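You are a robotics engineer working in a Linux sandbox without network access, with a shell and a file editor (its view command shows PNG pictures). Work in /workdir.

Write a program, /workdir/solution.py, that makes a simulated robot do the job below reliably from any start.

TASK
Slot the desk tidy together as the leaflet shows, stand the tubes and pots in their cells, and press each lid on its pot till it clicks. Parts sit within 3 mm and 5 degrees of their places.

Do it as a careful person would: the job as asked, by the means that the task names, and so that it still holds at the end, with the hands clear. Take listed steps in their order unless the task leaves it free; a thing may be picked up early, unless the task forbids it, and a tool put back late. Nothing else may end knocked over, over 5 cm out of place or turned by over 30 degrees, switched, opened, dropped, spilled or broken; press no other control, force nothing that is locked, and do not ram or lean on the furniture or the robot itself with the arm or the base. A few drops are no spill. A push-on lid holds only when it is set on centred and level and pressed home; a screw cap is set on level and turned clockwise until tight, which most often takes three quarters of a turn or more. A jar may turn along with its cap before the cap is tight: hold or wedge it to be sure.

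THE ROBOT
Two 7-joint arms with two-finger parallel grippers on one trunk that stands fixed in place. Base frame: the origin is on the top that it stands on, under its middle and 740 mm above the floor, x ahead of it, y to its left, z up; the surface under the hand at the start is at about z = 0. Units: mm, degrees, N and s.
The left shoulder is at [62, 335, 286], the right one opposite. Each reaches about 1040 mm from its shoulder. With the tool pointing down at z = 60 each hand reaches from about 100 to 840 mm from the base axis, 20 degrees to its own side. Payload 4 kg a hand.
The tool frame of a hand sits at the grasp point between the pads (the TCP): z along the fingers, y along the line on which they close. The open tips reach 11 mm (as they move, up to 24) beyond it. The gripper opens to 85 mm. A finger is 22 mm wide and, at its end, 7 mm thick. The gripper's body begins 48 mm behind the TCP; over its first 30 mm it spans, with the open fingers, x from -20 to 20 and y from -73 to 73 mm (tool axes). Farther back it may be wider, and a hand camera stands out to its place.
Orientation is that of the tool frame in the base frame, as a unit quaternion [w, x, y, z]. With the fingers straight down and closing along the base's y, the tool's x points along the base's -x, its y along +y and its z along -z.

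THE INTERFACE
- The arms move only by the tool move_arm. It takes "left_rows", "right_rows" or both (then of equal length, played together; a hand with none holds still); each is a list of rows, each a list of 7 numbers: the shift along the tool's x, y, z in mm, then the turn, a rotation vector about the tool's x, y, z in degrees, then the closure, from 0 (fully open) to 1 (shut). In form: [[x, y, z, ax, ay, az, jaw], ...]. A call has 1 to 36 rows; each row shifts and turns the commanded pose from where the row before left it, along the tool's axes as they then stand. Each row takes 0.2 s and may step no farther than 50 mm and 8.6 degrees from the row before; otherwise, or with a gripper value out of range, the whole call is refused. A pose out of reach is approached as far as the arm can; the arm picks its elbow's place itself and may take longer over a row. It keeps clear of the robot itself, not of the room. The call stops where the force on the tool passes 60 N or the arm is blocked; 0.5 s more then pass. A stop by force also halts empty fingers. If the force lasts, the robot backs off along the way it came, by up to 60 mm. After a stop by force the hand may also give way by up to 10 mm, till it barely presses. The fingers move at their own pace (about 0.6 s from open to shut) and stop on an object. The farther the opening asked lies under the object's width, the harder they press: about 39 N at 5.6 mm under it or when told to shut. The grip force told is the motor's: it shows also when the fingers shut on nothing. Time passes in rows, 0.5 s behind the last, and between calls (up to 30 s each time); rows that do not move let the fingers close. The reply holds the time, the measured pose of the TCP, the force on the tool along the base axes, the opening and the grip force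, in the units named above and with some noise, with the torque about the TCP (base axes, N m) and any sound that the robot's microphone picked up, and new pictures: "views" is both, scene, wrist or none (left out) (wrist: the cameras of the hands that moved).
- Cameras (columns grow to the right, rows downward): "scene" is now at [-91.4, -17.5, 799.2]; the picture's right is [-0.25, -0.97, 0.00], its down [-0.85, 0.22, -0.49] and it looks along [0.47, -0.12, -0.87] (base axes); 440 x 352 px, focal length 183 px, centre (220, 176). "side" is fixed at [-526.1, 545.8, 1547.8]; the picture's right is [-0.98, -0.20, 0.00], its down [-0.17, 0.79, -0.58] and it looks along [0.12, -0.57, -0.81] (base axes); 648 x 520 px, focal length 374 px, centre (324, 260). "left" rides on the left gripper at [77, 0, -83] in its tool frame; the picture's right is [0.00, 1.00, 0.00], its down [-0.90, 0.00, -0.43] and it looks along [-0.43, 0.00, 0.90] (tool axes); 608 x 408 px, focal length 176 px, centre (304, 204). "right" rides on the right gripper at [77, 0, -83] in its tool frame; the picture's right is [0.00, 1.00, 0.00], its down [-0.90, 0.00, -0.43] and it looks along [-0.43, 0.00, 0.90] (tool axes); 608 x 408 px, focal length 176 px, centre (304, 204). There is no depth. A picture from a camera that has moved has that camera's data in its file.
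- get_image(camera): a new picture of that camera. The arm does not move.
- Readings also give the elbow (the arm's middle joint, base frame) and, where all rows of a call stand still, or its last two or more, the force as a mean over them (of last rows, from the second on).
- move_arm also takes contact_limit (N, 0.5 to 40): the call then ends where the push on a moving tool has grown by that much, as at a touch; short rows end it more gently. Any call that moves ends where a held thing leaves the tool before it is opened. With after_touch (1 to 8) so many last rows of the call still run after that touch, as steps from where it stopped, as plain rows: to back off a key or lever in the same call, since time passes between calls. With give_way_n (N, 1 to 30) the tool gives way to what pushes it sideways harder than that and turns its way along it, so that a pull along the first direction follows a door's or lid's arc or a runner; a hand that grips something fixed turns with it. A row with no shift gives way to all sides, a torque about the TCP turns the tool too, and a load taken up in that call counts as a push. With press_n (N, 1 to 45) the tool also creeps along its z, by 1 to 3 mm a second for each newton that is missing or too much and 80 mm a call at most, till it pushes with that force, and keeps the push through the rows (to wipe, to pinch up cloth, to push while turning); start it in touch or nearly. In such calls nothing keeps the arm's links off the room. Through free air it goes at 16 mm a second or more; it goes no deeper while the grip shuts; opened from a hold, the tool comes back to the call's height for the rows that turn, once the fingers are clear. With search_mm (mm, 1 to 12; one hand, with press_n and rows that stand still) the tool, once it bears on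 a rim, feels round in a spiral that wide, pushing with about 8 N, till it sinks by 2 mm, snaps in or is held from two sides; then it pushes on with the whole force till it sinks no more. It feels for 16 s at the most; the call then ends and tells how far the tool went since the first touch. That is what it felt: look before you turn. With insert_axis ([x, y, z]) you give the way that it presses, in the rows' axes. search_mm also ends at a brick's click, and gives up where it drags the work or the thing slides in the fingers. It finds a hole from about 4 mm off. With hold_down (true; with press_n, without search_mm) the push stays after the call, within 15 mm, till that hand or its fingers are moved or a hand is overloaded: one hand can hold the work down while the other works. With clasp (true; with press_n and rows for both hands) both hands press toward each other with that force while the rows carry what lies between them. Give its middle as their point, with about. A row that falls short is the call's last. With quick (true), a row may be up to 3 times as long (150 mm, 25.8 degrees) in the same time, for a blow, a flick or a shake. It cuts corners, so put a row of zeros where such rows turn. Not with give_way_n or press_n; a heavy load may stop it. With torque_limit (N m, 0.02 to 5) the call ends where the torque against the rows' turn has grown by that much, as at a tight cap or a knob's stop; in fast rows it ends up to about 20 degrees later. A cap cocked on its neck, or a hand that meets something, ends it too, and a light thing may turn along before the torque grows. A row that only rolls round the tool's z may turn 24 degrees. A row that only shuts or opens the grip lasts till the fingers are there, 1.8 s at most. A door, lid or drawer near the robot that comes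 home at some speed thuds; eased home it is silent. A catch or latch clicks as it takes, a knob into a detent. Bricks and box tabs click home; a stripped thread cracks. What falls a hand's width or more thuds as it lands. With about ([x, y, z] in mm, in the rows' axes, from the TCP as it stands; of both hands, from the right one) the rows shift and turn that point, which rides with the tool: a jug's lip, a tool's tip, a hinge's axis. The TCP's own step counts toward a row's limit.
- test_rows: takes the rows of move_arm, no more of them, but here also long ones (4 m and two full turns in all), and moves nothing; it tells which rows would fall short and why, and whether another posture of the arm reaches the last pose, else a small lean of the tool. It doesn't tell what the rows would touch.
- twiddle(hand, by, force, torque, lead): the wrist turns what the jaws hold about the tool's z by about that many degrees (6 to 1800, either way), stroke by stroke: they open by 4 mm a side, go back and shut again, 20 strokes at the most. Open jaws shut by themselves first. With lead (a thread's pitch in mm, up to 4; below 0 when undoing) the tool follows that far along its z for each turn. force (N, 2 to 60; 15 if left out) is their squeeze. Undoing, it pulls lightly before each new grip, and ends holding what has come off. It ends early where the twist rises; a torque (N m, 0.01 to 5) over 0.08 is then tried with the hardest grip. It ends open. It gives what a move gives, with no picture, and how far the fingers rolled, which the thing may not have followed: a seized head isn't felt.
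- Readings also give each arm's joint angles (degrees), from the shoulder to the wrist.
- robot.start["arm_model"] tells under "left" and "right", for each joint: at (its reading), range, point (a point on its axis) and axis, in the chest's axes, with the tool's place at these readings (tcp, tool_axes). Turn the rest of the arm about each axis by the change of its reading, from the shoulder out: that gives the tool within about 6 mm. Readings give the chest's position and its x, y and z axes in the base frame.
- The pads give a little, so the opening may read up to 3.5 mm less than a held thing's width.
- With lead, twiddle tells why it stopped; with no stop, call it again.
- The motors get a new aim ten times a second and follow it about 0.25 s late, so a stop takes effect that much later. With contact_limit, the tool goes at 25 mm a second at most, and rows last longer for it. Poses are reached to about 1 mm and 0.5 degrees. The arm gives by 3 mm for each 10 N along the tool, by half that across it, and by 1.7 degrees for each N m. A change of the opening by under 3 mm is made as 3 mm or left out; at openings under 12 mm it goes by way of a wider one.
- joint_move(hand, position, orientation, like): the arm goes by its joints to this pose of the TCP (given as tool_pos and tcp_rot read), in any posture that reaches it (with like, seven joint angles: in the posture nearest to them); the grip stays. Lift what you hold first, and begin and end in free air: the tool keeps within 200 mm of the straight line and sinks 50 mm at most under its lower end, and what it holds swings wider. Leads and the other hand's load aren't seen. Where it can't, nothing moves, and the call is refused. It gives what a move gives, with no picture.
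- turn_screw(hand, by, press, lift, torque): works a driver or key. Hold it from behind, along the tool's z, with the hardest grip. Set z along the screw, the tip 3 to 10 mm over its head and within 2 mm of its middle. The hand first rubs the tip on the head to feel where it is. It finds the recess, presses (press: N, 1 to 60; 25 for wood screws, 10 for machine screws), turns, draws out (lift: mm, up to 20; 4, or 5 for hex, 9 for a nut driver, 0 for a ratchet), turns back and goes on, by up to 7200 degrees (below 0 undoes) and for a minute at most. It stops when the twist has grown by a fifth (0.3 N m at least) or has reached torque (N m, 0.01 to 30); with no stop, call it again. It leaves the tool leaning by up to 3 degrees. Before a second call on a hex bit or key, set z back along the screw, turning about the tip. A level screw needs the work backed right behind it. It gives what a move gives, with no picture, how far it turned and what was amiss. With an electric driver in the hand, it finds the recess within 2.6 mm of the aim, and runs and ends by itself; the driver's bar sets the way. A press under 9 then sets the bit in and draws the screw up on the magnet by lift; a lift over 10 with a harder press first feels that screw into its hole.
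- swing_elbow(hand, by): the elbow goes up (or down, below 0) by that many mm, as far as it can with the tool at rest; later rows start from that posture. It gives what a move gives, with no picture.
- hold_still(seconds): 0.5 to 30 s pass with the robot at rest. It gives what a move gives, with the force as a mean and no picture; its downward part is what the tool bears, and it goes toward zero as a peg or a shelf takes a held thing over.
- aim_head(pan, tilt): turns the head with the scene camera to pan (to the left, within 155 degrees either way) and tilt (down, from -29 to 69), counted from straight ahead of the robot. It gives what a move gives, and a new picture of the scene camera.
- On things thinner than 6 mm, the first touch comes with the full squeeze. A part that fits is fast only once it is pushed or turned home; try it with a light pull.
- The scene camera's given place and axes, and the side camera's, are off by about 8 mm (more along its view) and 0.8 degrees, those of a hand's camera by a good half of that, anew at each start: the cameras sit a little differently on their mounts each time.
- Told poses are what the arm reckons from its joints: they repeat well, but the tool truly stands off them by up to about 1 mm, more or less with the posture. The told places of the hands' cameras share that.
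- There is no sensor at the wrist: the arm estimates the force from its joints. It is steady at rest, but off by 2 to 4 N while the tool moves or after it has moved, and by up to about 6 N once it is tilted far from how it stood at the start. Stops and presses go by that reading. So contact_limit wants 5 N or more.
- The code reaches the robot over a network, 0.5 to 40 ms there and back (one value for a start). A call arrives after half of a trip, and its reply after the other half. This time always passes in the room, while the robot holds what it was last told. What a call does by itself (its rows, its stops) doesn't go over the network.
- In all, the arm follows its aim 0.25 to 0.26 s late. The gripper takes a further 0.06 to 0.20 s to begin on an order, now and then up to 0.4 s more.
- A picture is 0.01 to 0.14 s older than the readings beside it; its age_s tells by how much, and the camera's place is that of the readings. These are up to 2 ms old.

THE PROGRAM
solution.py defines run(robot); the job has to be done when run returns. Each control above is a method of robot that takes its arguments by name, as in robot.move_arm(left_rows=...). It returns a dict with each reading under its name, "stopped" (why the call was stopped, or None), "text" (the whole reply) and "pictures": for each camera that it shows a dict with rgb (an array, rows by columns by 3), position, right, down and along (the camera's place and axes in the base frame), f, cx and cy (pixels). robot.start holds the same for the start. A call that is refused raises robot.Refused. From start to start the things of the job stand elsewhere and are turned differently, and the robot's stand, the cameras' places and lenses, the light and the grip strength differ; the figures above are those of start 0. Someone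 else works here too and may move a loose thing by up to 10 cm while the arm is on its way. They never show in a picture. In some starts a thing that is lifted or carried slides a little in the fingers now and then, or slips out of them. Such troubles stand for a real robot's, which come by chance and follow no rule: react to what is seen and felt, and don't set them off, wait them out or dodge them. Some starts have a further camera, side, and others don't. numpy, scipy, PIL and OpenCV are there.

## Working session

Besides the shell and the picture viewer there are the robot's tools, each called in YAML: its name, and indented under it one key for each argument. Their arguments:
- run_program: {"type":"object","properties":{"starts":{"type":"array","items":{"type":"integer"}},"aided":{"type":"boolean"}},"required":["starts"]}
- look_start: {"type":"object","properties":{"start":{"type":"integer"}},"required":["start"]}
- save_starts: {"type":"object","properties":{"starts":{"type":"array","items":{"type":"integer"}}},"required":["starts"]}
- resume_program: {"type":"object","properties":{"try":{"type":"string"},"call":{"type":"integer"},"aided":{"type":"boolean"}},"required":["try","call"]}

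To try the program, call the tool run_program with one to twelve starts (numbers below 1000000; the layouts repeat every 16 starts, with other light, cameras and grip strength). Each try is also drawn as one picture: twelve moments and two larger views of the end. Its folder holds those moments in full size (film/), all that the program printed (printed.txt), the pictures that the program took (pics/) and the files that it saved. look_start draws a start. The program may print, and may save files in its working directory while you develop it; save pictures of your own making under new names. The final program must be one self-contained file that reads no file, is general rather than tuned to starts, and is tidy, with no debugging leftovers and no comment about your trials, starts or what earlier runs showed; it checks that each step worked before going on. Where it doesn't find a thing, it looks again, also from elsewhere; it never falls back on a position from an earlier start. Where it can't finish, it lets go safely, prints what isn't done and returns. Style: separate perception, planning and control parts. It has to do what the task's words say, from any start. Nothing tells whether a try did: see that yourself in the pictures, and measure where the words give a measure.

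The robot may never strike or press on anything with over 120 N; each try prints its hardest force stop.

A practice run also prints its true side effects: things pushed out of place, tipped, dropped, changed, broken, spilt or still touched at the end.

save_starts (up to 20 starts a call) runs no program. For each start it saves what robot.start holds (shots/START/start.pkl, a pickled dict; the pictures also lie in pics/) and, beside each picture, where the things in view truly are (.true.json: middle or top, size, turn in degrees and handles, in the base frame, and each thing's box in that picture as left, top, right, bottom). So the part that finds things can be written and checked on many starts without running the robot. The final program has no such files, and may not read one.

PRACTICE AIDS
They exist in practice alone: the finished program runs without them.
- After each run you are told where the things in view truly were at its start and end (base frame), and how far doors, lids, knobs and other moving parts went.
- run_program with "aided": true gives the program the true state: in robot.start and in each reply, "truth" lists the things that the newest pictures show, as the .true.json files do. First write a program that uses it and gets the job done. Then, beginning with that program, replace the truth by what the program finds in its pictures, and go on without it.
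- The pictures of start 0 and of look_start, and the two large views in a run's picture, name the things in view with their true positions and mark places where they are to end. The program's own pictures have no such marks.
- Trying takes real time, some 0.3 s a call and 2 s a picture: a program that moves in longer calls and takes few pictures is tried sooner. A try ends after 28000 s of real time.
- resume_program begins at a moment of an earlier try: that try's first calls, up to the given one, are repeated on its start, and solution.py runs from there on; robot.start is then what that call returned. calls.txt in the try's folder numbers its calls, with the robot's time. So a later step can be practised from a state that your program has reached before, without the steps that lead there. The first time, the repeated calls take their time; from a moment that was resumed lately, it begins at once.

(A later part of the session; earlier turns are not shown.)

```bash
cd /workdir/dev; cat >> dv.py <<'E'
def picviews(n,opening=85.):
    """Views of a run without recorder: from its pics."""
    import json
    out=[]
    for f in sorted(glob.glob(rundir(n)+'/pics/*.png'),key=lambda f:int(os.path.basename(f).split('_')[0])):
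        side=f.split('_')[-1][:-4]
        if side not in('left','right') or os.path.basename(f).startswith('000'): continue
        j=json.load(open(f[:-4]+'.json')); ax=np.array([j['right'],j['down'],j['along']]).T
        tool=Pose(j['position'],Rotation.from_matrix(ax).as_matrix())@CAMERA_MOUNT.inverse()
        v=View(dict(rgb=cv2.imread(f)[...,::-1],f=j['f'],cx=304,cy=204),tool,opening,CAMERA_MOUNT); v.side=side; v.tag=os.path.basename(f); out.append(v)
    return out
E
cat > b.py <<'E'
from dv import *
V=picviews((28,113))
for i,v in enumerate(V):
    if i<24 or i>115: print(i,v.tag,v.tool.pos.round(),round(v.tool.heading),round(180-v.tool.tilt), f"{sight_round([v],LIDS[1],level(660,257,0)).sureness:.2f}" if i>115 else '')
E
python3 b.py; grep -n "def ring_poses" -A22 src/*.py; cat src/22_search.py | head -5
```

```text
0 006_right.png [ 400. -270.  380.] -180 0 
1 008_right.png [ 220. -169.  380.] -90 0 
2 011_right.png [321. -79. 173.] -12 0 
3 014_right.png [345. -53. 173.] -72 0 
4 016_right.png [349. -98. 190.] -161 10 
5 019_right.png [242. -25. 167.] -142 10 
6 021_right.png [237. -43. 167.] -237 12 
7 026_right.png [367. -24. 211.] -252 0 
8 036_left.png [250.  60. 379.] 90 0 
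9 038_left.png [400. 150. 379.] -180 0 
10 044_left.png [279. -40. 168.] -116 0 
11 046_left.png [299. -70. 168.] -175 0 
12 049_left.png [350.  23. 167.] -246 10 
13 054_left.png [254. -63. 186.] -266 10 
14 056_left.png [335.  33. 166.] 20 12 
15 059_left.png [322. -99. 207.] 4 0 
16 064_left.png [363. 175. 166.] 60 0 
17 066_left.png [342. 169. 166.] -210 0 
18 069_left.png [348. 150. 167.] -120 0 
19 074_left.png [460. -61. 166.] -133 0 
20 077_left.png [459. -40. 166.] -223 0 
21 079_left.png [480. -40. 165.] 47 0 
22 084_left.png [355. 213. 166.] -180 0 
23 090_left.png [354. 213.  52.] -180 0 
116 602_right.png [ 247. -165.  167.] -127 0 0.00
117 604_right.png [135. -91. 167.] -100 0 0.00
118 610_right.png [134. -90.  38.] -100 0 0.00
119 614_right.png [286.  10. 200.] -136 0 0.00
120 616_right.png [285.  10. 124.] -136 0 0.00
121 630_right.png [229. -46. 167.] -136 0 0.00
122 649_right.png [229. -45. 167.] -136 0 0.00
123 656_left.png [575. 233. 166.] 80 0 0.00
124 662_left.png [575. 233.  37.] 80 0 0.00
125 668_left.png [612. 300. 201.] -240 0 0.69
126 670_left.png [498. 418. 202.] -180 0 0.57
127 672_left.png [404. 308. 202.] 80 0 0.49
128 676_left.png [503.  74. 202.] -200 0 0.00
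129 680_left.png [589. 308. 202.] 80 0 0.67
130 682_left.png [583. 442. 202.] -180 0 0.00
131 684_left.png [487. 333. 201.] 80 0 0.62
132 689_left.png [587.  98. 202.] -200 0 0.01
133 691_left.png [600. 306. 201.] -220 0 0.61
134 693_left.png [489. 191. 166.] -230 0 0.56
135 700_left.png [490. 191.  37.] -230 0 0.00
136 704_left.png [ 291. -104.  199.] 84 0 0.00
137 706_left.png [ 291. -104.  124.] 84 0 0.00
138 716_left.png [279. -27. 164.] -261 0 0.08
139 721_left.png [377. 309. 202.] -260 0 0.51
140 725_left.png [503.  74. 202.] -200 0 0.00
141 727_left.png [578. 259. 202.] -200 0 0.62
142 729_left.png [498. 417. 201.] -180 0 0.59
143 731_left.png [503. 258. 200.] -200 0 0.59
144 733_left.png [582. 442. 201.] -180 0 0.00
145 735_left.png [461. 333. 200.] -260 0 0.56
146 739_left.png [588.  99. 202.] -200 0 0.01
147 741_left.png [586. 284. 201.] -200 0 0.65
148 744_left.png [587. 246. 202.] -240 0 0.60
149 748_left.png [362. 365. 202.] -180 0 0.00
150 750_left.png [293. 246. 202.] 60 0 0.49
151 754_left.png [368.  21. 201.] -200 0 0.25
152 756_left.png [380. 229. 202.] -220 0 0.52
153 758_left.png [460. 332. 202.] -260 0 0.59
154 762_left.png [586.  99. 201.] -200 0 0.01
155 766_left.png [582. 441. 201.] -180 0 0.00
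156 768_left.png [587. 282. 201.] -200 0 0.64
157 773_left.png [586.   7. 202.] -240 0 0.00
158 777_left.png [362. 124. 202.] -180 0 0.00
159 779_left.png [241.  15. 201.] -260 0 0.44
160 783_left.png [ 367. -220.  202.] -200 0 0.00
161 787_left.png [401.   7. 201.] -240 0 0.00
162 792_right.png [ 298. -477.  201.] -100 1 0.00
163 794_right.png [ 419. -586.  203.] -180 0 0.00
164 798_right.png [ 642. -467.  202.] -120 0 0.00
165 803_right.png [ 424. -242.  202.] -160 0 0.00
166 805_right.png [ 423. -427.  201.] -160 0 0.00
167 809_right.png [297.  -6. 202.] 0 0 0.00
168 811_right.png [391. 105. 202.] -100 0 0.54
169 813_right.png [278. 259. 203.] -40 0 0.00
170 815_right.png [129. 114. 201.] -60 0 0.37
171 817_right.png [234. 104. 202.] -80 0 0.00
172 825_left.png [580. 441. 201.] -180 0 0.00
173 827_left.png [460. 331. 201.] -260 0 0.61
174 831_left.png [585.  96. 202.] -200 0 0.01
175 833_left.png [597. 305. 201.] -220 0 0.62
176 837_left.png [391.  15. 202.] -260 0 0.03
177 839_left.png [297. 125. 201.] 0 0 0.00
178 843_left.png [149. -11. 201.] 40 0 0.00
179 847_left.png [ 292. -218.  201.] 20 0 0.00
180 851_left.png [233.  16. 200.] 80 0 0.00
181 856_left.png [457. 331. 202.] -260 0 0.60
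182 860_left.png [583.  96. 202.] -200 0 0.02
183 864_left.png [578. 439. 201.] -180 0 0.00
184 866_left.png [596. 304. 201.] -220 0 0.66
185 871_right.png [ 293. -367.  201.] -60 0 0.00
186 873_right.png [ 363. -485.  201.] -180 0 0.00
187 877_right.png [ 586. -367.  203.] -120 0 0.00
188 881_right.png [ 368. -141.  202.] -160 0 0.00
189 883_right.png [ 379. -350.  201.] -140 0 0.00
190 888_right.png [-170. -373.  202.] 60 0 0.00
191 892_right.png [ -97. -598.  202.] -200 0 0.00
192 896_right.png [ 292. -459.  202.] 20 0 0.00
193 898_right.png [ 419. -376.  201.] -80 0 0.00
194 902_right.png [ 292. -141.  201.] -20 0 0.21
195 904_right.png [ 279. -349.  201.] -40 0 0.00
196 906_right.png [ 318. -500.  202.] -80 0 0.00
197 911_right.png [ -78. -499.  203.] -100 0 0.00
198 913_right.png [  43. -609.  202.] -180 0 0.00
src/35_plan.py:397:def ring_poses(arm, place, points):
src/35_plan.py-398-    """Poses that show a place aslant from four sides and from above, as far as the arm can get there."""
src/35_plan.py-399-    def candidates(side, radii):
src/35_plan.py-400-        for radius, heading in itertools.product(radii, np.arange(0.0, 360.0, 20.0)):
src/35_plan.py-401-            eye = place * [1, 1, 0] + about_z(side) @ [radius, 0.0, 0.0]
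src/35_plan.py-402-            tool = pointing_down(eye + (LOOKING_HEIGHT + 35.0) * UP, heading)
src/35_plan.py-403-            tool = tool.shifted(-CAMERA_MOUNT.pos[0] * tool.rot[:, 0])
src/35_plan.py-404-            cost, in_view = pose_cost(arm, tool, FULL_OPENING, points), -50.0 < (eye - place) @ tool.rot[:, 0] < 110.0
src/35_plan.py-405-            if in_view and apart(tool, kept_off(arm, tool)) < 1.0 and cost < 15.0:
src/35_plan.py-406-                yield cost - 0.2 * radius + 0.03 * abs(arm.roll(tool) - arm.joints[6]), tool
src/35_plan.py-407-
src/35_plan.py-408-    nearest = bearing(arm.aim.pos - place) // 90 * 90
src/35_plan.py-409-    stations = [(nearest + 90.0 * quarter, (185.0, 130.0, 75.0)) for quarter in range(4)] + [(0.0, (0.0,))]
src/35_plan.py-410-    return [min(found, key=first)[1] for station in stations for found in [list(candidates(*station))] if found]
src/35_plan.py-411-
src/35_plan.py-412-
src/35_plan.py-413-def in_turn(arm, poses):
src/35_plan.py-414-    """The poses in the order that turns the wrist least."""
src/35_plan.py-415-    return sorted(poses, key=arm.roll, reverse=bool(arm.joints[6] > 0))
src/35_plan.py-416-
src/35_plan.py-417-
src/35_plan.py-418-def calibration_poses(arm, base):
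src/35_plan.py-419-    """Poses that show the base from all round."""
class Area:
    """A grid over a part of the table."""

    def __init__(self, low, high, step=2.0):
        self.step = step
```

```bash
cd /workdir/dev; cat > b.py <<'E'
from dv import *
from sy import setup
V=picviews((28,113))
sc,arms=setup(1)
sc.base=level(318,-44,0,-86)
L=V[10:16]; mount,fit=calibrate(L,level(311,-45,0,-86)); print(fit.share())
for v in V:
    if v.side=='left': v.remount(mount)
lid=LIDS[1]
for p in PARTS:
    sc.loose.pop(p,None)
    if p is not lid: sc.fitted[p]=p.home
S=Scout.__new__(Scout); S.scene=sc; S.strayed={lid:np.array([575,233,0.])}
for a,b in((125,129),(129,134),(139,144),(144,149),(153,157),(172,176)):
    vs=V[a:b]
    print(a,b,[(round(s,2),p.pos[:2].round()) for s,p in Area(*TABLE).search(vs,top_edges(lid),count=8)])
    s=sight_round(vs,lid,level(660,257,0)); print('  sight',s.sureness,s.pose.pos)
    s=S.spot(lid,vs,np.array([575,233,0.])); print('  spot',s.sureness,s.pose.pos,s.pose.tilt, likely_place(vs,lid,sc))
cv2.imwrite('/workdir/pics/m.png',np.vstack([np.hstack([pic(V[i],1,pts=[(np.concatenate([np.linspace(w[i],w[j],20) for w in sc.leaflets() for i,j in((0,2),(2,5),(3,5),(0,3))]),(255,0,255))]) for i in r]) for r in((125,126),(127,128))])[...,::-1])
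E
python3 b.py
```

```text
0.9830899308224442
125 129 [(0.82, array([490., 190.])), (0.56, array([660., 258.])), (0.37, array([376., 376.])), (0.36, array([376.,  44.])), (0.36, array([ 236., -178.])), (0.35, array([358., 366.])), (0.34, array([500.,  40.])), (0.34, array([354., 398.]))]
  sight 0.3033923622220754 [659.55 258.38   0.  ]
  spot 0.3055004278197884 [659.56 258.38   0.  ] 0.0 [656. 256.   0.]
129 134 [(0.78, array([490., 190.])), (0.48, array([660., 258.])), (0.38, array([376.,  46.])), (0.35, array([344., 396.])), (0.34, array([450., 316.])), (0.34, array([374., 384.])), (0.34, array([436.,  38.])), (0.33, array([418., 206.]))]
  sight 0.2596967792165452 [659.36 257.57   0.  ]
  spot 0.25969540113988127 [659.36 257.57   0.  ] 0.0 [656. 256.   0.]
139 144 [(0.62, array([660., 258.])), (0.37, array([ 450., -142.])), (0.36, array([376.,  44.])), (0.36, array([ 484., -142.])), (0.35, array([498.,  40.])), (0.34, array([416., 204.])), (0.33, array([414., 112.])), (0.33, array([438.,  38.]))]
  sight 0.3573590755462646 [659.15 257.98   0.  ]
  spot 0.37240814798227556 [659.88 257.76  -2.1 ] 0.5896625441723028 [656. 256.   0.]
144 149 [(0.47, array([660., 258.])), (0.37, array([378.,  44.])), (0.34, array([372., 382.])), (0.34, array([340., 286.])), (0.34, array([436.,  38.])), (0.32, array([342., 394.])), (0.32, array([418., 206.])), (0.31, array([290., 208.]))]
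  sight 0.23535295608250992 [659.25 257.27   0.  ]
  spot 0.23382933511250262 [659.25 257.28   0.  ] 0.0 [656. 256.   0.]
153 157 [(0.39, array([660., 258.])), (0.39, array([376.,  44.])), (0.35, array([372., 380.])), (0.35, array([510., 318.])), (0.33, array([436.,  38.])), (0.32, array([340., 286.])), (0.32, array([344., 396.])), (0.31, array([ 448., -140.]))]
  sight 0.17176494996656072 [659.27 257.51   0.  ]
  spot 0.18150766123424877 [659.13 257.63   0.  ] 0.0 [656. 256.   0.]
172 176 [(0.39, array([660., 258.])), (0.36, array([378.,  40.])), (0.35, array([370., 378.])), (0.34, array([448., 316.])), (0.34, array([510., 320.])), (0.33, array([436.,  38.])), (0.33, array([342., 286.])), (0.33, array([418., 206.]))]
  sight 0.17015762027630135 [659.35 257.67   0.  ]
  spot 0.16695881222791908 [659.33 257.68   0.  ] 0.0 [144. 336.   0.]
```

View /workdir/pics/m.png

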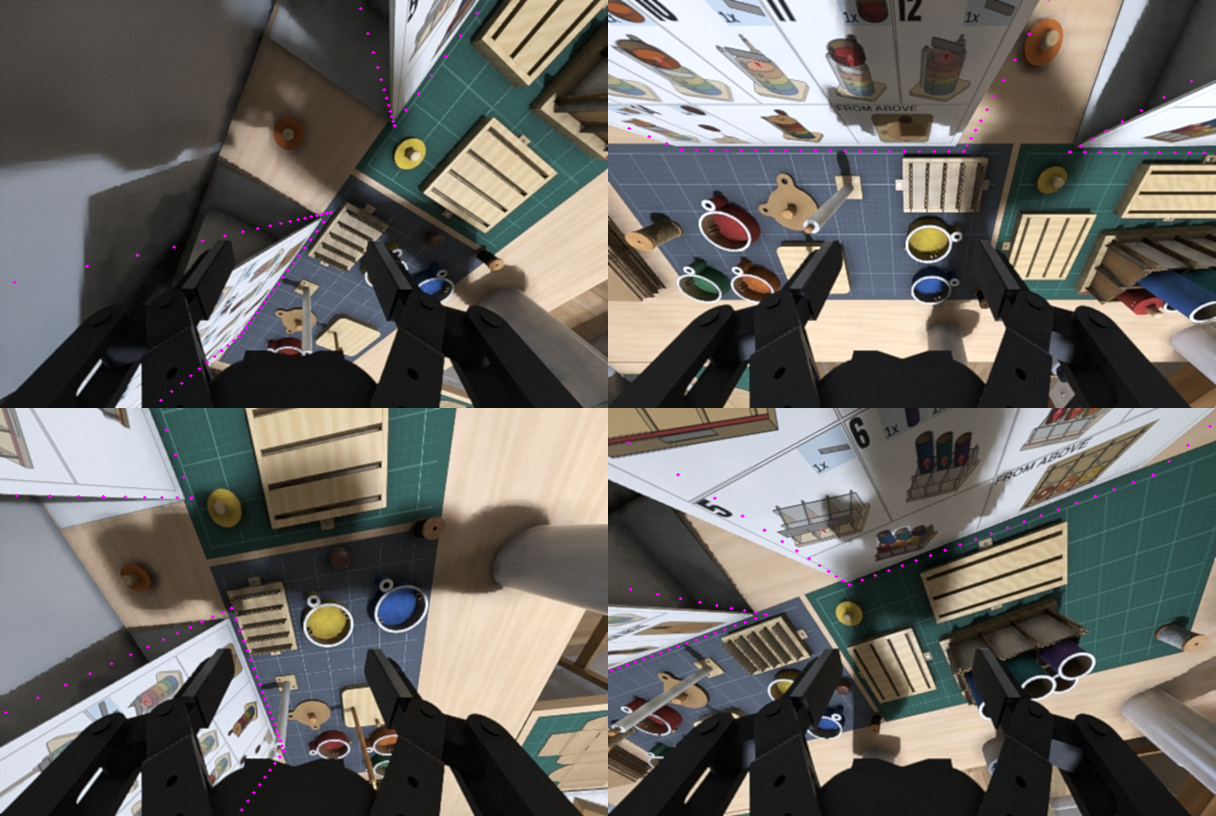

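```bash
cd /workdir/dev; cat > b.py <<'E'
from dv import *
V=picviews((28,110))
T={int(l.split()[0]):l.split()[1] for l in open(rundir((28,110))+'/calls.txt')}
for i,v in enumerate(V):
    if i<24 and v.side=='right' or i>62: print(i,v.tag,v.tool.pos.round(),round(v.tool.heading),round(180-v.tool.tilt))
E
python3 b.py | awk '{printf "%s | ", $0; if (NR%3==0) print ""}'; sed -n 1,395p src/35_plan.py
```

```text
0 006_right.png [ 400. -270.  380.] -180 0 | 1 008_right.png [ 220. -171.  380.] -90 0 | 2 011_right.png [ 319. -110.  171.] -15 0 | 
3 014_right.png [345. -85. 171.] -75 0 | 4 016_right.png [ 347. -131.  188.] -165 10 | 5 019_right.png [244. -53. 167.] -145 10 | 
6 021_right.png [237. -68. 167.] -240 12 | 7 026_right.png [368. -58. 209.] -255 0 | 19 080_right.png [ 477. -115.  167.] -61 0 | 
20 083_right.png [ 456. -108.  167.] -151 0 | 21 086_right.png [462. -88. 167.] -241 0 | 22 091_right.png [354. 162. 167.] 0 0 | 
23 099_right.png [356. 162.  52.] 0 0 | 63 261_right.png [ 470. -100.   44.] 90 0 | 64 264_right.png [304. -83. 200.] -268 0 | 
65 266_right.png [303. -83. 107.] -267 0 | 66 270_right.png [303. -83.  53.] -267 0 | 67 276_right.png [280. -10. 167.] -252 0 | 
68 278_right.png [ 436. -101.  167.] -270 0 | 69 284_right.png [ 436. -100.   44.] -270 0 | 70 286_right.png [ 436. -100.   44.] -270 0 | 
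71 290_right.png [581. -33. 202.] -240 0 | 72 294_right.png [358.  85. 202.] -180 0 | 73 296_right.png [237. -24. 202.] -260 0 | 
74 301_right.png [ 362. -258.  202.] -200 0 | 75 305_right.png [422. -24. 202.] -260 0 | 76 308_right.png [589. -26. 202.] -260 0 | 
77 312_right.png [340.  84. 202.] -180 0 | 78 314_right.png [218. -25. 202.] -260 0 | 79 318_right.png [ 344. -259.  202.] -200 0 | 
80 323_right.png [403. -25. 202.] -260 0 | 81 336_right.png [345.  58. 202.] -160 0 | 82 340_right.png [ 218. -177.  202.] -100 0 | 
83 342_right.png [ 340. -286.  202.] -180 0 | 84 347_right.png [ 563. -167.  202.] -120 0 | 85 349_right.png [ 378. -167.  202.] -120 0 | 
86 372_right.png [ 264. -263.  203.] -60 0 | 87 375_right.png [ 333. -382.  202.] -180 0 | 88 379_right.png [ 557. -264.  202.] -120 0 | 
89 383_right.png [338. -38. 202.] -160 0 | 90 387_right.png [ 371. -263.  202.] -120 0 | 91 390_right.png [ 238. -179.  201.] -80 0 | 
92 392_right.png [ 334. -287.  203.] -180 0 | 93 396_right.png [ 557. -169.  202.] -120 0 | 94 400_right.png [482.  56. 202.] -20 0 | 
95 404_right.png [ 396. -179.  202.] -100 0 | 96 426_right.png [ 265. -239.  203.] -60 0 | 97 428_right.png [ 333. -357.  202.] -180 0 | 
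98 432_right.png [ 557. -238.  203.] -120 0 | 99 436_right.png [338. -13. 202.] -160 0 | 100 440_right.png [ 372. -238.  202.] -120 0 | 
101 462_right.png [ 262. -238.  202.] -60 0 | 102 465_right.png [ 331. -358.  202.] -180 0 | 103 469_right.png [ 555. -239.  202.] -120 0 | 
104 473_right.png [336. -14. 201.] -160 0 | 105 477_right.png [ 370. -239.  202.] -120 0 | 106 497_right.png [ 262. -238.  202.] -60 0 | 
107 499_right.png [ 332. -355.  201.] -180 0 | 108 503_right.png [ 555. -238.  203.] -120 0 | 109 507_right.png [336. -12. 202.] -160 0 | 
110 512_right.png [ 370. -237.  203.] -120 0 | 111 531_right.png [ 263. -238.  202.] -60 0 | 112 533_right.png [ 332. -357.  201.] -180 0 | 
113 537_right.png [ 555. -238.  202.] -120 0 | 114 541_right.png [336. -12. 202.] -160 0 | 115 545_right.png [ 370. -238.  202.] -120 0 | 
116 557_right.png [337. -38. 200.] -160 0 | 117 559_right.png [ 211. -121.  203.] -260 0 | 118 563_right.png [ 336. -356.  202.] -200 0 | 
119 567_right.png [ 556. -131.  202.] -240 0 | 120 571_right.png [ 332. -198.  202.] -180 0 | 121 574_right.png [ 241. -187.  203.] -80 0 | 
122 576_right.png [ 339. -270.  202.] -200 0 | 123 580_right.png [558. -44. 203.] -240 0 | 124 584_right.png [339.  47. 202.] -160 0 | 
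125 586_right.png [ 338. -137.  202.] -160 0 | # ======================================================================================
# Planning: grips
# ======================================================================================

TALLEST = BASE_TOP + max(tube.height for tube in TUBES)
LOOKING_HEIGHT = TALLEST + 40.0
SWINGING_HEIGHT = TALLEST + 100.0
CARRYING_HEIGHT = TALLEST + 135.0
COLUMN_RADIUS = 72.0
UPRIGHT = 10.0
DEEPEST = 34.0


def robot_outline(arms):
    """Points on the robot's post and on the columns of its arms."""
    plate = [[x, y, 115.0] for x in (-70, 0, 40, 70) for y in (-22, 0, 22)]
    pole = [circle(22.0, z, 10) + [10.0 - 0.146 * (z - 110.0), 0.0, 0.0] for z in range(110, 600, 30)]
    columns = [circle(COLUMN_RADIUS, z, 16) + [*arm.shoulder[:2], 0.0] for arm in arms for z in range(20, 380, 30)]
    return np.concatenate([plate, circle(42.0, 80.0), *pole, *columns])


def backdrop(scene):
    """Points on the wall, and on the leaflets that lean against it behind the slotted panels."""
    wall = [[WALL, y, z] for y in range(-700, 700, 20) for z in range(0, 500, 25)]
    leaflets = [[LEAFLET_FOOT + back, y, LEAFLET_SLOPE * back]
                for back in range(0, 200, 10) for span in LEAFLET_SPANS for y in np.linspace(*span, 30)]
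    return scene.racks[RACKS[1]].apply(wall + leaflets)


def clearance(tool, opening, points):
    """How near the hand comes to any of the points; below zero it overlaps them."""
    local = tool.local(points)
    local = local[(np.abs(local[:, :2]).max(1) < 125.0) & (local[:, 2] < 50.0)]
    boxes = np.concatenate([gripper_boxes(opening), CAMERA_AND_WRIST])
    outside = np.abs(local[:, None] - boxes.mean(1)) - np.abs(boxes[:, 1] - boxes[:, 0]) / 2
    distance = np.linalg.norm(np.maximum(outside, 0.0), axis=-1) + np.minimum(outside.max(-1), 0.0)
    return distance.min(initial=30.0)


def approach_opening(part):
    return part.width + (10.0 if isinstance(part, Panel) else 14.0)


def gripping_opening(part):
    return part.width - 4.0 if isinstance(part, Cup) else 0.0


def release_opening(part):
    return part.width + (5.0 if isinstance(part, Cup) else 7.0)


def grasps(part):
    """The ways to hold the part by its top, cheapest first: (cost, the tool's pose in the part's frame)."""
    def hold(top, depth, heading=0.0, lean=0.0, along=0.0):
        reach = tip_reach(part.width) * math.cos(math.radians(lean)) + 7.0 * math.sin(math.radians(lean))
        return pointing_down([0.0, along, top - depth + reach], heading, lean)

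    if isinstance(part, Panel):
        ways = [(0.9 * (DEEPEST - depth) + 0.5 * abs(along) + 3.0 * (heading < 0),
                 hold(part.top(along), depth, heading, 0.0, along))
                for depth in (DEEPEST, 27.0, 20.0, 14.0, 9.0) for heading in (90.0, -90.0)
                for along in (0, -12, 12, -28, 28, -44, 44) if depth < part.top(along) - 13.0]
    else:
        depths = (12.0,) if isinstance(part, Lid) else (DEEPEST, 27.0, 20.0, 15.0, 11.5)
        ways = [(0.4 * lean + 0.4 * (depths[0] - depth), hold(part.height, depth, 0.0, lean))
                for depth in depths for lean in (0.0, 12.0, 24.0, 34.0)]
    return [(cost - min(map(first, ways)), grasp) for cost, grasp in sorted(ways, key=first)]


def between_pads(part, grasp):
    """A grasp as it is once the pads have centred the part and squared it up."""
    if not isinstance(part, Panel):
        return Pose(grasp.pos * [1, 0, 1], grasp.rot)
    squared = shortest_turn(grasp.rot[:, 1], [np.sign(grasp.rot[0, 1]), 0.0, 0.0])
    return Pose(grasp.pos * [0, 1, 1], squared @ grasp.rot)


@dataclass
class Plan:
    """Which arm holds a part how, and how the part's frame is spun where it is taken and where it is put."""
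    arm: object
    grasp: Pose
    spin_from: float
    spin_to: float
    cost: float


AWKWARD = 35.0
CRAMPED = 90.0


def pose_cost(arm, tool, opening, points=np.zeros((0, 3))):
    """How awkward it is to come down to this pose: over CRAMPED where the hand meets things, infinite out of reach."""
    low, high = arm.posture(tool), arm.posture(tool.at_height(max(tool.pos[2], CARRYING_HEIGHT)))
    if low is None or high is None or max(abs(low[5]), abs(high[5])) > 112.0:
        return math.inf
    if abs(low[6]) > 158.0 or abs(low[6] + wrap(arm.roll(tool) - low[6])) > 166.0:
        return math.inf
    room = clearance(tool, opening, points)
    strain = max(0.0, 45.0 - high[3]) + max(0.0, low[3] - 130.0) + max(0.0, abs(low[6]) - 140.0)
    crossing = max(0.0, 220.0 - np.linalg.norm((tool.pos - arm.other_shoulder)[:2]))
    return 0.4 * strain + 0.08 * crossing + (40.0 / (room + 0.7) if room > 0.0 else 60.0 - 30.0 * room)


def obstacles(part, scene, arms):
    """Points on all that the hand must keep off, but for the table and the trays."""
    others = [pose.apply(other.outline()[::1 + 2 * (share < 1.0)] * [1.0, 1.0, share])
              for other, pose in scene.poses(but=[part]).items()
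              for share in ((1.0,) if isinstance(other, Lid) else (1.0, 0.75, 0.5, 0.25, 0.0))]
    return np.concatenate([robot_outline(arms), backdrop(scene), *others, *scene.bumps])


def near(points, place):
    return points[np.linalg.norm(points[:, :2] - place[:2], axis=1) < 330.0]


def floor(scene, place, radius=200.0, step=7.0):
    """Points on the table and on the trays round a place."""
    grid = around(place, radius, step)
    points = np.c_[grid.x.ravel(), grid.y.ravel(), np.zeros(grid.x.size)]
    for tray in scene.trays():
        points[Solid(tray).hides(np.array([*place[:2], 1e6]), points + UP), 2] = BASE_TOP
    return points


def best_plan(part, pose, target, points, arms, working, surcharge=lambda arm, grasp: 0.0):
    """The best way to take the part from a pose to the target pose; None if there is none."""
    ends = [(pose, approach_opening(part), near(points, pose.pos)),
            (target, release_opening(part), near(points, target.pos))]
    spins = np.array([0.0] if isinstance(part, Panel) else np.arange(0.0, 360.0, 10.0))
    best = Plan(None, None, 0.0, 0.0, math.inf)
    for cost, grasp in grasps(part):
        for arm in arms if cost < best.cost else []:
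            costs, rolls = [], []
            for place, opening, things in ends:
                tools = [spun(place, spin) @ grasp for spin in spins]
                costs.append(np.array([pose_cost(arm, tool, opening, things) for tool in tools]))
                rolls.append(np.array([arm.roll(tool) for tool in tools]))
            total = (cost + surcharge(arm, grasp) + 5.0 * (arm is not working) + costs[0][:, None] + costs[1]
                     + 0.01 * (np.abs(rolls[0][:, None] - rolls[1]) + np.abs(rolls[0][:, None] - arm.joints[6])))
            if total.min() < best.cost:
                best = Plan(arm, grasp, *spins[list(np.unravel_index(total.argmin(), total.shape))], total.min())
    return best if best.arm else None


def astride(panel, pose, grasp):
    """Where the finger tips just straddle a leaning panel's top edge, turned as for a grasp once it stands up."""
    along, axes = grasp.pos[1], (panel.stood_up(pose) @ grasp).rot
    edge = pose.apply([0.0, along, panel.top(along) - 4.0])
    return Pose(edge, axes) @ level(0.0, 0.0, 4.5 - tip_reach(approach_opening(panel)))


def plan_taking(part, scene, arms, working):
    """How to take a part by its top from where it is to its place; None if it has fallen so that this can't be done."""
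    pose, target, points = scene.poses()[part], scene.base @ part.home, obstacles(part, scene, arms)
    if pose.tilt < UPRIGHT:
        return best_plan(part, pose, target, points, arms, working)
    if isinstance(part, Panel) and pose.tilt < 62.0:
        points = np.r_[points, floor(scene, pose.pos)]
        plan = best_plan(part, part.stood_up(pose), target, points, arms, working,
                         lambda arm, grasp: pose_cost(arm, astride(part, pose, grasp), approach_opening(part), points))
        return plan if plan and plan.cost < 2 * CRAMPED else None
    return None


# ======================================================================================
# Planning: fallen parts
# ======================================================================================

@dataclass
class Pinch:
    """A grip across a fallen part, and the pose that the part is then brought to."""
    arm: object
    tool: Pose
    width: float
    goal: Pose
    cost: float


def edge_grips(panel, pose):
    """Grips across a lying panel, from edge to edge: (the tool's pose, the width)."""
    lengthwise = pose.rot @ unit(np.array([0.0, 1.0, panel.slope / 2]))
    closing = unit(np.cross(UP, lengthwise))
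    for along, side in itertools.product((-50.0, -35.0, -18.0, 0.0, 18.0, 35.0, 50.0), (1.0, -1.0)):
        if along * side >= 0.0:
            axes = np.array([side * lengthwise, -side * closing, np.cross(closing, lengthwise)]).T
            corners = [[x, along, z] for x in (-BOARD / 2, BOARD / 2) for z in (0.0, panel.top(along))]
            section = pose.apply(corners) @ axes
            width = np.ptp(section[:, 1]) + 11.0 * panel.slope
            middle = [*section.mean(0)[:2], section[:, 2].max() + 0.5 - tip_reach(width)]
            yield Pose(axes @ middle, axes), width


def hand_points(tool, opening):
    """Points all through a hand."""
    shares = np.array(list(itertools.product(np.linspace(0.0, 1.0, 4), repeat=3)))
    boxes = np.concatenate([gripper_boxes(opening), CAMERA_AND_WRIST])
    return tool.apply((boxes[:, :1] + shares * (boxes[:, 1:] - boxes[:, :1])).reshape(-1, 3))


MEETING_PLACE = np.array([400.0, 0.0, 250.0])


def steepness(pose):
    """How far from flat a panel lies."""
    return math.degrees(math.acos(min(1.0, abs(pose.rot[2, 0]))))


def plan_passing(panel, pose, holding, width, taker, scene, points):
    """How the taker grips a panel that the other hand holds out by its edges; None if there is no room for that."""
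    other_hand = np.concatenate([hand_points(holding, width) + [shift, 0.0, 0.0] for shift in (-5.0, 5.0)])
    plan = best_plan(panel, pose, scene.base @ panel.home, np.r_[points, other_hand], [taker], taker)
    return plan if plan and plan.cost < CRAMPED else None


def plan_handover(panel, scene, arms):
    """How one hand picks a lying panel up by its edges and holds it out, top edge first, to the other."""
    pose, points = scene.loose[panel], obstacles(panel, scene, arms)
    pinches = []
    for (tool, width), (giver, taker) in itertools.product(edge_grips(panel, pose), (arms, arms[::-1])):
        rolled = turn([45.0 * giver.mirror, 0.0, 0.0]) @ about_z(90.0 * upper_face(pose) * giver.mirror)
        meeting = Pose(MEETING_PLACE, rolled)
        holding = meeting @ pose.inverse() @ tool
        cost = (pose_cost(giver, tool, width + 11.0, near(points, pose.pos)) + pose_cost(giver, holding, width)
                + 1.5 * max(0.0, steepness(pose) - 20.0))
        if cost < min((pinch.cost for pinch in pinches), default=CRAMPED):
            plan = plan_passing(panel, meeting, holding, width, taker, scene, points)
            if plan:
                pinches.append(Pinch(giver, tool, width, meeting, cost + 0.4 * plan.cost))
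    return min(pinches, key=by_cost, default=None)


def poses_beside(panel, pose, taker):
    """Poses from which the taker sees the under face of a held-out panel, clear of its top edge."""
    below = -upper_face(pose)
    ways = [[pose @ pointing_down([below * aside, 0.0, panel.height + 50.0], heading) for aside in (120.0, 70.0)]
            for heading in (90.0, -90.0)]
    return min(ways, key=lambda tools: pose_cost(taker, tools[1], FULL_OPENING))


def showing_pose():
    """Where a hand holds a panel up for the other to look at."""
    return pointing_down(MEETING_PLACE + 30.0 * UP, 180.0)


def poses_facing(place, arm):
    """Poses from which the arm sees the face of a panel that is held up at a place."""
    return [viewpoint(arm, place, -90.0 * arm.mirror + aside, 35.0, 270.0) for aside in (-20.0, 20.0)]


@dataclass
class Drag:
    """Where the shut fingers bear on a fallen panel, and how they shift it."""
    arm: object
    tool: Pose
    shift: np.ndarray
    cost: float


def presses_on(panel, pose, arms, points):
    """The ways for shut fingers to bear on a fallen panel's upper face, as drags that go nowhere yet."""
    for arm, along, share, heading in itertools.product(arms, (0, -25, 25), (0.5, 0.3, 0.7), range(0, 360, 30)):
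        spot = pose.apply([upper_face(pose) * BOARD / 2, along, share * panel.top(along)])
        tool = pointing_down(spot + tip_reach(0.0) * UP, heading)
        yield Drag(arm, tool, None, pose_cost(arm, tool, 0.0, points) + 0.1 * abs(along) + 20.0 * abs(share - 0.5))


def plan_drag(panel, scene, arms):
    """How to drag a fallen panel so that it comes to lie flat, with room for the fingers at its edges."""
    pose, points = scene.loose[panel], near(obstacles(panel, scene, arms), scene.loose[panel].pos)
    press = min(presses_on(panel, pose, arms, points), key=by_cost)
    lowest = min(BASE_TOP, pose.apply(panel.corners())[:, 2].min())
    flat, things = panel.laid_flat(pose, lowest + BOARD / 2), np.r_[points, floor(scene, pose.pos)]
    things = things[things[:, 2] > max(lowest + 6.0, min(BASE_TOP + 1.0, pose.apply(panel.middle)[2]))]

    def swept(moved):
        _, y, z = moved.local(things).T
        return np.sum((np.abs(y) < panel.half_length + 2.0) & (z > -2.0) & (z < panel.top(y) + 2.0))

    drags = []
    for way, length in itertools.product(range(0, 360, 30), (25.0, 45.0, 70.0, 100.0)):
        shift = about_z(way) @ [length, 0.0, 0.0]
        if steepness(pose) < 35.0 or upper_face(pose) * pose.rot[:, 0] @ shift > 0.3 * length:
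            moved = flat.shifted(shift)
            pinch = min(pose_cost(arm, tool, width + 20.0, points)
                        for tool, width in edge_grips(panel, moved) for arm in arms)
            cost = (press.cost + pose_cost(press.arm, press.tool.shifted(shift), 0.0, points) + pinch + 0.15 * length
                    + 4.0 * swept(moved) + swept(flat.shifted(shift / 2)) + 0.04 * apart(moved, level(*MEETING_PLACE)))
            drags.append(replace(press, shift=shift, cost=cost))
    return min((drag for drag in drags if drag.cost < 3 * CRAMPED), key=by_cost, default=None)


def cross_grips(part, pose, scene, arms, points):
    """Grips across a fallen cup or lid: (cost, arm, the tool's pose, how far it leans toward the part's top)."""
    toward_top, width = bearing(pose.rot[:, 2]), 2 * CUP_RADIUS
    centres = pose.apply([part.filling().mean(0), *[(part.height - 16.0) * UP] * isinstance(part, Cup)])
    things = np.r_[near(points, centres[0]), floor(scene, centres[0], 150.0, 10.0)]
    for arm, centre, lean, side, deep in itertools.product(arms, centres, range(-15, 61, 15), (1, -1), (10.0, 4.0)):
        tool = pointing_down(centre, toward_top + 90.0 + 90.0 * side, side * lean)
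        tool = tool @ level(0.0, 0.0, deep - tip_reach(width))
        yield pose_cost(arm, tool, width + 11.0, things) + 10.0 - deep, arm, tool, lean


def free_stands(places, scene, points):
    """Those of the places that have room for a cup on the bare table, each with the points on what is round it."""
    for place in places:
        things = np.r_[near(points, place), floor(scene, place, 150.0, 10.0)]
        if np.all((things[:, 2] < 1.0) | (np.linalg.norm((things - place)[:, :2], axis=1) > CUP_RADIUS + 8.0)):
            yield place * [1, 1, 0], things


def plan_standing_up(part, places, scene, arms):
    """How to grip a fallen cup or lid and set it down at a free one of the places, turned as far up as can be."""
    pose, points = scene.loose[part], obstacles(part, scene, arms)
    toward_top, width = bearing(pose.rot[:, 2]), 2 * CUP_RADIUS
    stands, grips = list(free_stands(places, scene, points))[-4:], cross_grips(part, pose, scene, arms, points)
    best = Pinch(None, None, width, None, 2 * CRAMPED)
    for (cost, arm, tool, lean), end_lean in itertools.product(sorted(grips, key=first), (45.0, 60.0, 75.0)):
        turned = min(pose.tilt, lean + end_lean)
        cost += 0.2 * end_lean + 1.5 * (pose.tilt - turned)
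        for (place, things), spin in itertools.product(stands, range(0, 360, 20)) if cost < best.cost else []:
            axes = about_z(spin) @ turn(about_z(toward_top) @ [0.0, -turned, 0.0]) @ pose.rot
            goal = Pose(place - (part.corners() @ axes.T)[:, 2].min() * UP, axes)
            total = cost + pose_cost(arm, goal @ pose.inverse() @ tool, width + 9.0, things)
            if total < best.cost:
                best = Pinch(arm, tool, width, goal, total)
    return best if best.arm else None


# ======================================================================================
# Planning: ways and viewpoints
# ======================================================================================

def straight(start, goal, step=40.0, spin=None):
    """Poses along the straight way to the goal; `spin` is the turn about the vertical on the way."""
    spin = wrap(goal.heading - start.heading) if spin is None else spin
    rest = turn_vector((about_z(spin) @ start.rot).T @ goal.rot)
    way, angle = np.linalg.norm(goal.pos - start.pos), abs(spin) + np.linalg.norm(rest)
    count = max(1, math.ceil(way / step), math.ceil(angle / 8.4))
    return [Pose(start.pos + share * (goal.pos - start.pos), about_z(share * spin) @ start.rot @ turn(share * rest))
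            for share in np.arange(1, count + 1) / count]


def kept_off(arm, tool):
    """The pose moved to where the hand can turn freely: within reach, and off the post and the arms' columns."""
    for _ in range(3):
        wrist, longest = arm.wrist(tool), 0.975 * (arm.upper_arm + arm.forearm)
        beyond = np.linalg.norm(wrist[:2]) - math.sqrt(max(0.0, longest ** 2 - wrist[2] ** 2))
        tool = tool.shifted(-max(0.0, beyond) * unit(wrist * [1, 1, 0]))
        for centre, radius in ((np.zeros(2), 150.0), (arm.shoulder[:2], 210.0), (arm.other_shoulder[:2], 175.0)):
            way = tool.pos[:2] - centre
            tool = tool.shifted(np.r_[unit(way) * max(0.0, radius - np.linalg.norm(way)), 0.0])
    return tool


def route(arm, goal, height):
    """Rows that go up to the height at least, across without overrunning the last joint, and down to the goal.

    For a wide turn the fingers point straight down, so that the wrist doesn't swing out."""
    start, end = (pose.at_height(max(pose.pos[2], height)) for pose in (arm.aim, goal))
    roll = arm.roll(end) - arm.joints[6] - wrap(arm.roll(start) - arm.joints[6])
    spin = wrap(arm.way(end) - arm.way(start)) - arm.mirror * roll
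    begin, finish = (kept_off(arm, pointing_down(pose.pos, pose.heading) if abs(spin) > 45.0 else pose)
                     for pose in (start, end))
    poses = [arm.aim]
    for pose in [start, begin, *(kept_off(arm, pose) for pose in straight(begin, finish, spin=spin)), end, goal]:
        step = poses[-1].inverse() @ pose
        if np.linalg.norm(step.pos) > 0.01 or np.linalg.norm(turn_vector(step.rot)) > 0.01:
            poses += straight(poses[-1], pose, 45.0)
        if (pose is start or pose is end) and abs(pose.pos[2] - (arm.aim if pose is start else goal).pos[2]) > 20.0:
            poses.append(pose)
    return poses[1:] or [goal]


def viewpoint(arm, target, heading, lean=0.0, distance=250.0, aside=0.0):
    """A tool pose from which the camera has the target in clear view."""
    tool = pointing_down(np.zeros(3), heading, lean)
    sight = about_z(heading) @ turn([0.0, -lean - 15.0, 0.0]) @ -UP
    tool = tool.shifted(target - distance * sight - tool.rot @ CAMERA_MOUNT.pos + aside * tool.rot[:, 1])
    tool = kept_off(arm, tool.at_height(max(tool.pos[2], LOOKING_HEIGHT)))
    return tool if abs(arm.roll(tool)) < 160.0 else viewpoint(arm, target, heading + 15.0, lean, distance, aside)


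def overhead(arm, target):
    """A tool pose that has the camera straight above the target, with the wrist turned little."""
    def above(heading):
        tool = pointing_down([*target[:2], max(LOOKING_HEIGHT, target[2] + 70.0)], heading)
        return tool.shifted(-CAMERA_MOUNT.pos[0] * tool.rot[:, 0])

    def cost(tool):
        roll = arm.roll(tool)
        return 4.0 * apart(tool, kept_off(arm, tool)) + abs(roll - arm.joints[6]) + 10.0 * max(0.0, abs(roll) - 150.0)

    return kept_off(arm, min((above(arm.aim.heading + spin) for spin in range(0, 360, 15)), key=cost))
```

```bash
cd /workdir/dev; cat > b.py <<'E'
from dv import *
from sy import setup
V=picviews((28,110))
sc,arms=setup(14)
mount,fit=calibrate(V[2:8],level(309,-80,0,-87)); print(fit.share())
V=V[68:]
for v in V:
    if v.side=='right': v.remount(mount)
sc.base=level(303,-82.5,0,-87.6)
sc.loose[LIDS[2]]=level(230,150,0)
p=SLOTTED[2]
for q in SLOPING+SLOTTED:
    sc.loose.pop(q,None)
    if q is not p: sc.fitted[q]=q.home
S=Scout.__new__(Scout); S.scene=sc; S.strayed={p:np.array([436,-100,0.])}
S.locate_tidy(V[3:8]); print(sc.base.pos,sc.base.yaw)
pickle.dump((sc.base.pos,sc.base.rot,mount.pos,mount.rot),open('/tmp/c110.pkl','wb'))
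for a,b,place in((71,76,(436,-100)),(76,81,(418,-100)),(81,86,(417,-100)),(86,91,(410,-197)),(91,96,(410,-100)),(96,101,(410,-172))):
    s=S.spot(p,V[a-68:b-68],np.array([*place,0.])); print(a,round(s.sureness,2),s.pose.apply(p.middle),round(s.pose.tilt),s.pose.rot[:,2],s.pose.rot[:,0])
    sc.loose[p]=s.pose; print('  ',plan_taking(p,sc,arms,arms[0]),plan_handover(p,sc,arms),plan_drag(p,sc,arms)); del sc.loose[p]
ims=[]
for i in range(3,13):
    v=V[i]; c=v.project(np.array([412,-110,10.])).astype(int); x0,y0=np.clip(c-[100,80],0,[408,248]); ims.append(pic(v,1.5,(x0,y0,x0+200,y0+160),gain=1.3,text=i+68))
save('/workdir/pics/m.png',ims,4)
E
python3 b.py 2>&1 | cut -c1-250
```

```text
0.9719122739515198
[303.26 -83.93   0.  ] -87.74571928813714
71 0.98 [ 416.77 -100.91   11.81] 127 [-0.8  0.  -0.6] [-0.6  0.   0.8]
   None None None
76 0.6 [ 416.81 -100.72   12.01] 53 [ 0.8 -0.   0.6] [-0.6  0.   0.8]
   Plan(arm=<sol_mod.Arm object at 0x7f2847a11010>, grasp=Pose(pos=array([  0.  , -12.  ,  49.28]), rot=array([[-0., -1.,  0.],
       [-1.,  0.,  0.],
       [ 0.,  0., -1.]])), spin_from=np.float64(0.0), spin_to=np.float64(0.0), cost=np.float64(95.94473241354011)) None None
81 1.0 [ 411.07 -101.04    9.97] 119 [-0.87  0.   -0.49] [ 0.49 -0.   -0.87]
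   None None Drag(arm=<sol_mod.Arm object at 0x7f2847a11010>, tool=Pose(pos=array([ 410.08, -101.04,   36.01]), rot=array([[ 1., -0.,  0.],
       [-0., -1.,  0.],
       [ 0.,  0., -1.]])), shift=array([ -0., -70.,   0.]), cost=np.float64(127.64683584079654))
86 0.98 [ 410.74 -103.12    9.9 ] 119 [-0.88  0.   -0.48] [-0.48  0.    0.88]
   None None Drag(arm=<sol_mod.Arm object at 0x7f2847a11010>, tool=Pose(pos=array([ 409.78, -103.12,   35.95]), rot=array([[ 1., -0.,  0.],
       [-0., -1.,  0.],
       [ 0.,  0., -1.]])), shift=array([ -0., -70.,   0.]), cost=np.float64(122.80502028169414))
91 0.59 [ 410.31 -102.73    9.9 ] 60 [ 0.86 -0.    0.5 ] [ 0.5  -0.   -0.86]
   None None Drag(arm=<sol_mod.Arm object at 0x7f2847a11010>, tool=Pose(pos=array([ 409.3 , -102.73,   35.93]), rot=array([[ 1., -0.,  0.],
       [-0., -1.,  0.],
       [ 0.,  0., -1.]])), shift=array([ -0., -70.,   0.]), cost=np.float64(123.03863275067923))
96 0.97 [ 410.49 -102.87    9.83] 119 [-0.87  0.   -0.48] [-0.48  0.    0.87]
   None None Drag(arm=<sol_mod.Arm object at 0x7f2847a11010>, tool=Pose(pos=array([ 409.52, -102.87,   35.88]), rot=array([[ 1., -0.,  0.],
       [-0., -1.,  0.],
       [ 0.,  0., -1.]])), shift=array([ -0., -70.,   0.]), cost=np.float64(122.92942925170729))
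```

View /workdir/pics/m.png

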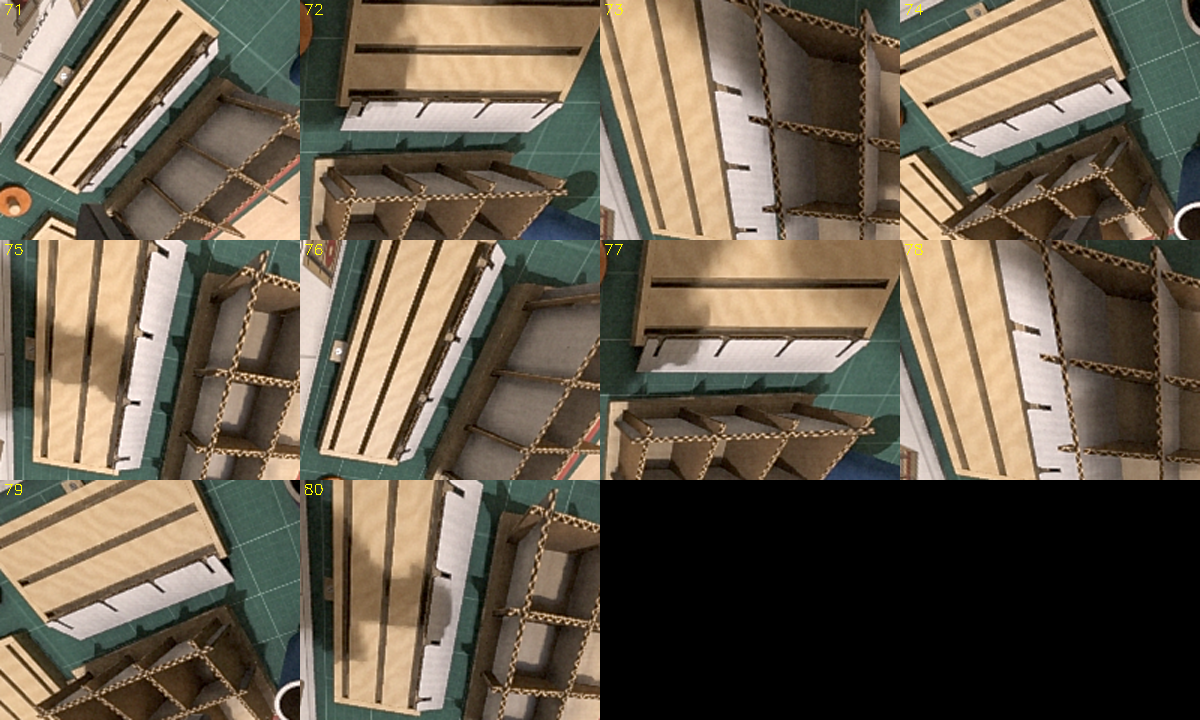

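```bash
cd /workdir/dev; sed -n 318,392p src/50_job.py; cat drops.py short.py; for d in ../runs/02[45679]_*; do if grep -q DROPPED $d/log.txt; then echo "$d: $(awk '/PART/{p=$4" "$5" "$6} /DROPPED/{printf "%s %s %s %s %s; ",p,$4,$5,$6,$7} /PINCH|DRAG|TROUBLE/{printf "%s ",$3}' $d/log.txt) $(grep -c inject $d/log.txt)"; fi; done
```

```text
        arm, start, goal = self.arm, astride(panel, pose, plan.grasp), panel.stood_up(pose) @ plan.grasp
        arm.asked = approach_opening(panel)
        self.reach(start, -start.rot[:, 2])
        note('astride', self, start.pos)
        if np.linalg.norm(arm.pose.pos - start.pos) < 4.5:
            above = goal @ level(0.0, 0.0, min(0.0, goal.local(start.pos)[2]))
            arm.follow(straight(arm.aim, above, 4.0) + straight(above, goal, 5.0), contact_limit=10.0)
            note('righted', self, goal.pos)
            if apart(arm.pose, goal) < 6.0 and self.grip_top(panel, panel.stood_up(pose)):
                self.lift_off(panel)
                return True
        self.give_up_grip(approach_opening(panel), -start.rot[:, 2])
        self.search_for(panel, pose.apply(panel.middle))
        return False

    def lift_off(self, part):
        del self.scene.loose[part]
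        self.arm.move(self.arm.aim.shifted(15.0 * UP), 5.0)

    def check_grip(self):
        """Holds a panel up, so that the other hand's camera can tell how it sits in the fingers."""
        holder, hold = self.arm, self.hold
        self.go(showing_pose(), self.carrying_height())
        reference = holder.look()
        hold.update(reference)
        guess = hold.pose(holder.pose)
        self.arm, = (arm for arm in self.arms if arm is not holder)
        self.arm.asked = FULL_OPENING
        fit = fit_held_by_top(self.views_from(poses_facing(guess.apply(hold.part.middle), self.arm)), hold.part, guess)
        self.use(holder)
        note('checked', self, hold.part, fit, guess)
        if fit.share() > 0.6:
            grasp = between_pads(hold.part, fit.pose.inverse() @ reference.tool)
            holder.hold = Hold(hold.part, hold.opening, grasp, grasp, reference)

    def pinch(self, part, pinch):
        """Grips a fallen part across its width and lifts it a little.  Returns whether that worked."""
        self.use(pinch.arm)
        arm, way_out, opening = self.arm, -pinch.tool.rot[:, 2], min(FULL_OPENING, pinch.width + 11.0)
        arm.asked = opening
        if not self.reach(pinch.tool, way_out) and np.linalg.norm(arm.pose.pos - pinch.tool.pos) > 3.0:
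            arm.move(pinch.tool, 4.0, contact_limit=8.0)
        note('pinching', self, pinch)
        if np.linalg.norm(arm.pose.pos - pinch.tool.pos) < 3.5:
            arm.grip(pinch.width - 9.0)
            note('pinched', self, pinch)
            if abs(arm.opening - pinch.width) < 6.0:
                grasp = self.scene.loose[part].inverse() @ arm.pose
                arm.hold = Hold(part, arm.opening, grasp, grasp)
                self.lift_off(part)
                return True
        self.give_up_grip(opening, way_out)
        self.search_for(part, pinch.tool.pos)
        return False

    def drag(self, panel, drag):
        """Bears on a fallen panel with the shut fingers and drags it along."""
        self.use(drag.arm)
        arm = self.arm
        arm.asked = 0.0
        self.reach(drag.tool.shifted(-8.0 * UP), UP)
        note('bearing', self, drag.tool.pos)
        arm.move(arm.aim.shifted(drag.shift), 4.0, press_n=7.0)
        note('dragged', self)
        self.withdraw(0.0)
        self.search_for(panel, arm.pose.pos)

    def hand_over(self, panel, pinch):
        """Picks up a lying panel and passes it to the other hand.  Returns that hand's plan; None if it failed."""
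        scene, lay = self.scene, self.scene.loose[panel]
        if not self.pinch(panel, pinch):
            return None
        giver, taker = sorted(self.arms, key=lambda arm: arm is not pinch.arm)
        self.go(pinch.goal @ giver.hold.grasp, pinch.goal.pos[2])
        views, guess = [giver.look()], giver.hold.pose(giver.pose)


# ---- deliberate releases on the way ----
_carry=Job.carry_over
_D={}
_PANELS=False
def _drop_carry(self,target):
    part=self.hold.part
    if part not in _D and part in _D['which']:
        _D[part]=1; a=self.arm; rng=_D['rng']; h=self.carrying_height()
        R=route(a,self.tool_for(target).at_height(h),h)
        n=int(rng.choice([1,2,2,3,3,4,len(R)//2+1,len(R)-1]))
        rows=a._rows(R[:n+2])
        for r in rows[n:]:
            r[6]=1-(part.width+8)/85; r[3]+=rng.normal()*_D['spin']
            k=np.linalg.norm(r[3:6]); r[3:6]=[float(x*min(1,8.5/max(k,1e-6))) for x in r[3:6]]
        a.asked=part.width+8
        a.reply=a.robot.move_arm(**{a.side+'_rows':rows[:36]}); a.aim=a.pose
        log('EVENT drop',part.name,n,a.pose.pos)
        a.hold=None; raise Dropped(a.pose.pos)
    return _carry(self,target)
Job.carry_over=_drop_carry
_run2=run
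def run(robot):
    seed=int(abs(robot.start['left_tool_pos'][0])*10+abs(robot.start['right_tool_pos'][1])*70)
    _D.update(rng=np.random.default_rng(seed),which=PARTS[:7] if _PANELS else PARTS[7:],spin=2.0)
    if _PANELS:
        del PARTS[7:]; del STEPS[4:]
        Job.review=lambda self,p: None
    _run2(robot)


def _short_do(self):
    self.survey()
    self.do_step(SLOPING)
Job.do=_short_do
../runs/025_start76: teal tube right [ 385.3 -209.5 257.4];  0
../runs/025_start82: yellow pot left [ 280.8 -154.4 234.9];  0
../runs/025_start84: sloping panel 2 [335. 197.8 208.4] F[0.1;  0
../runs/026_start91: red pot lid [124.4 59.9 53.2] F[-2.7;  0
../runs/026_start97: sloping panel 1 [304.9 38.8 207.5] F[;  0
```

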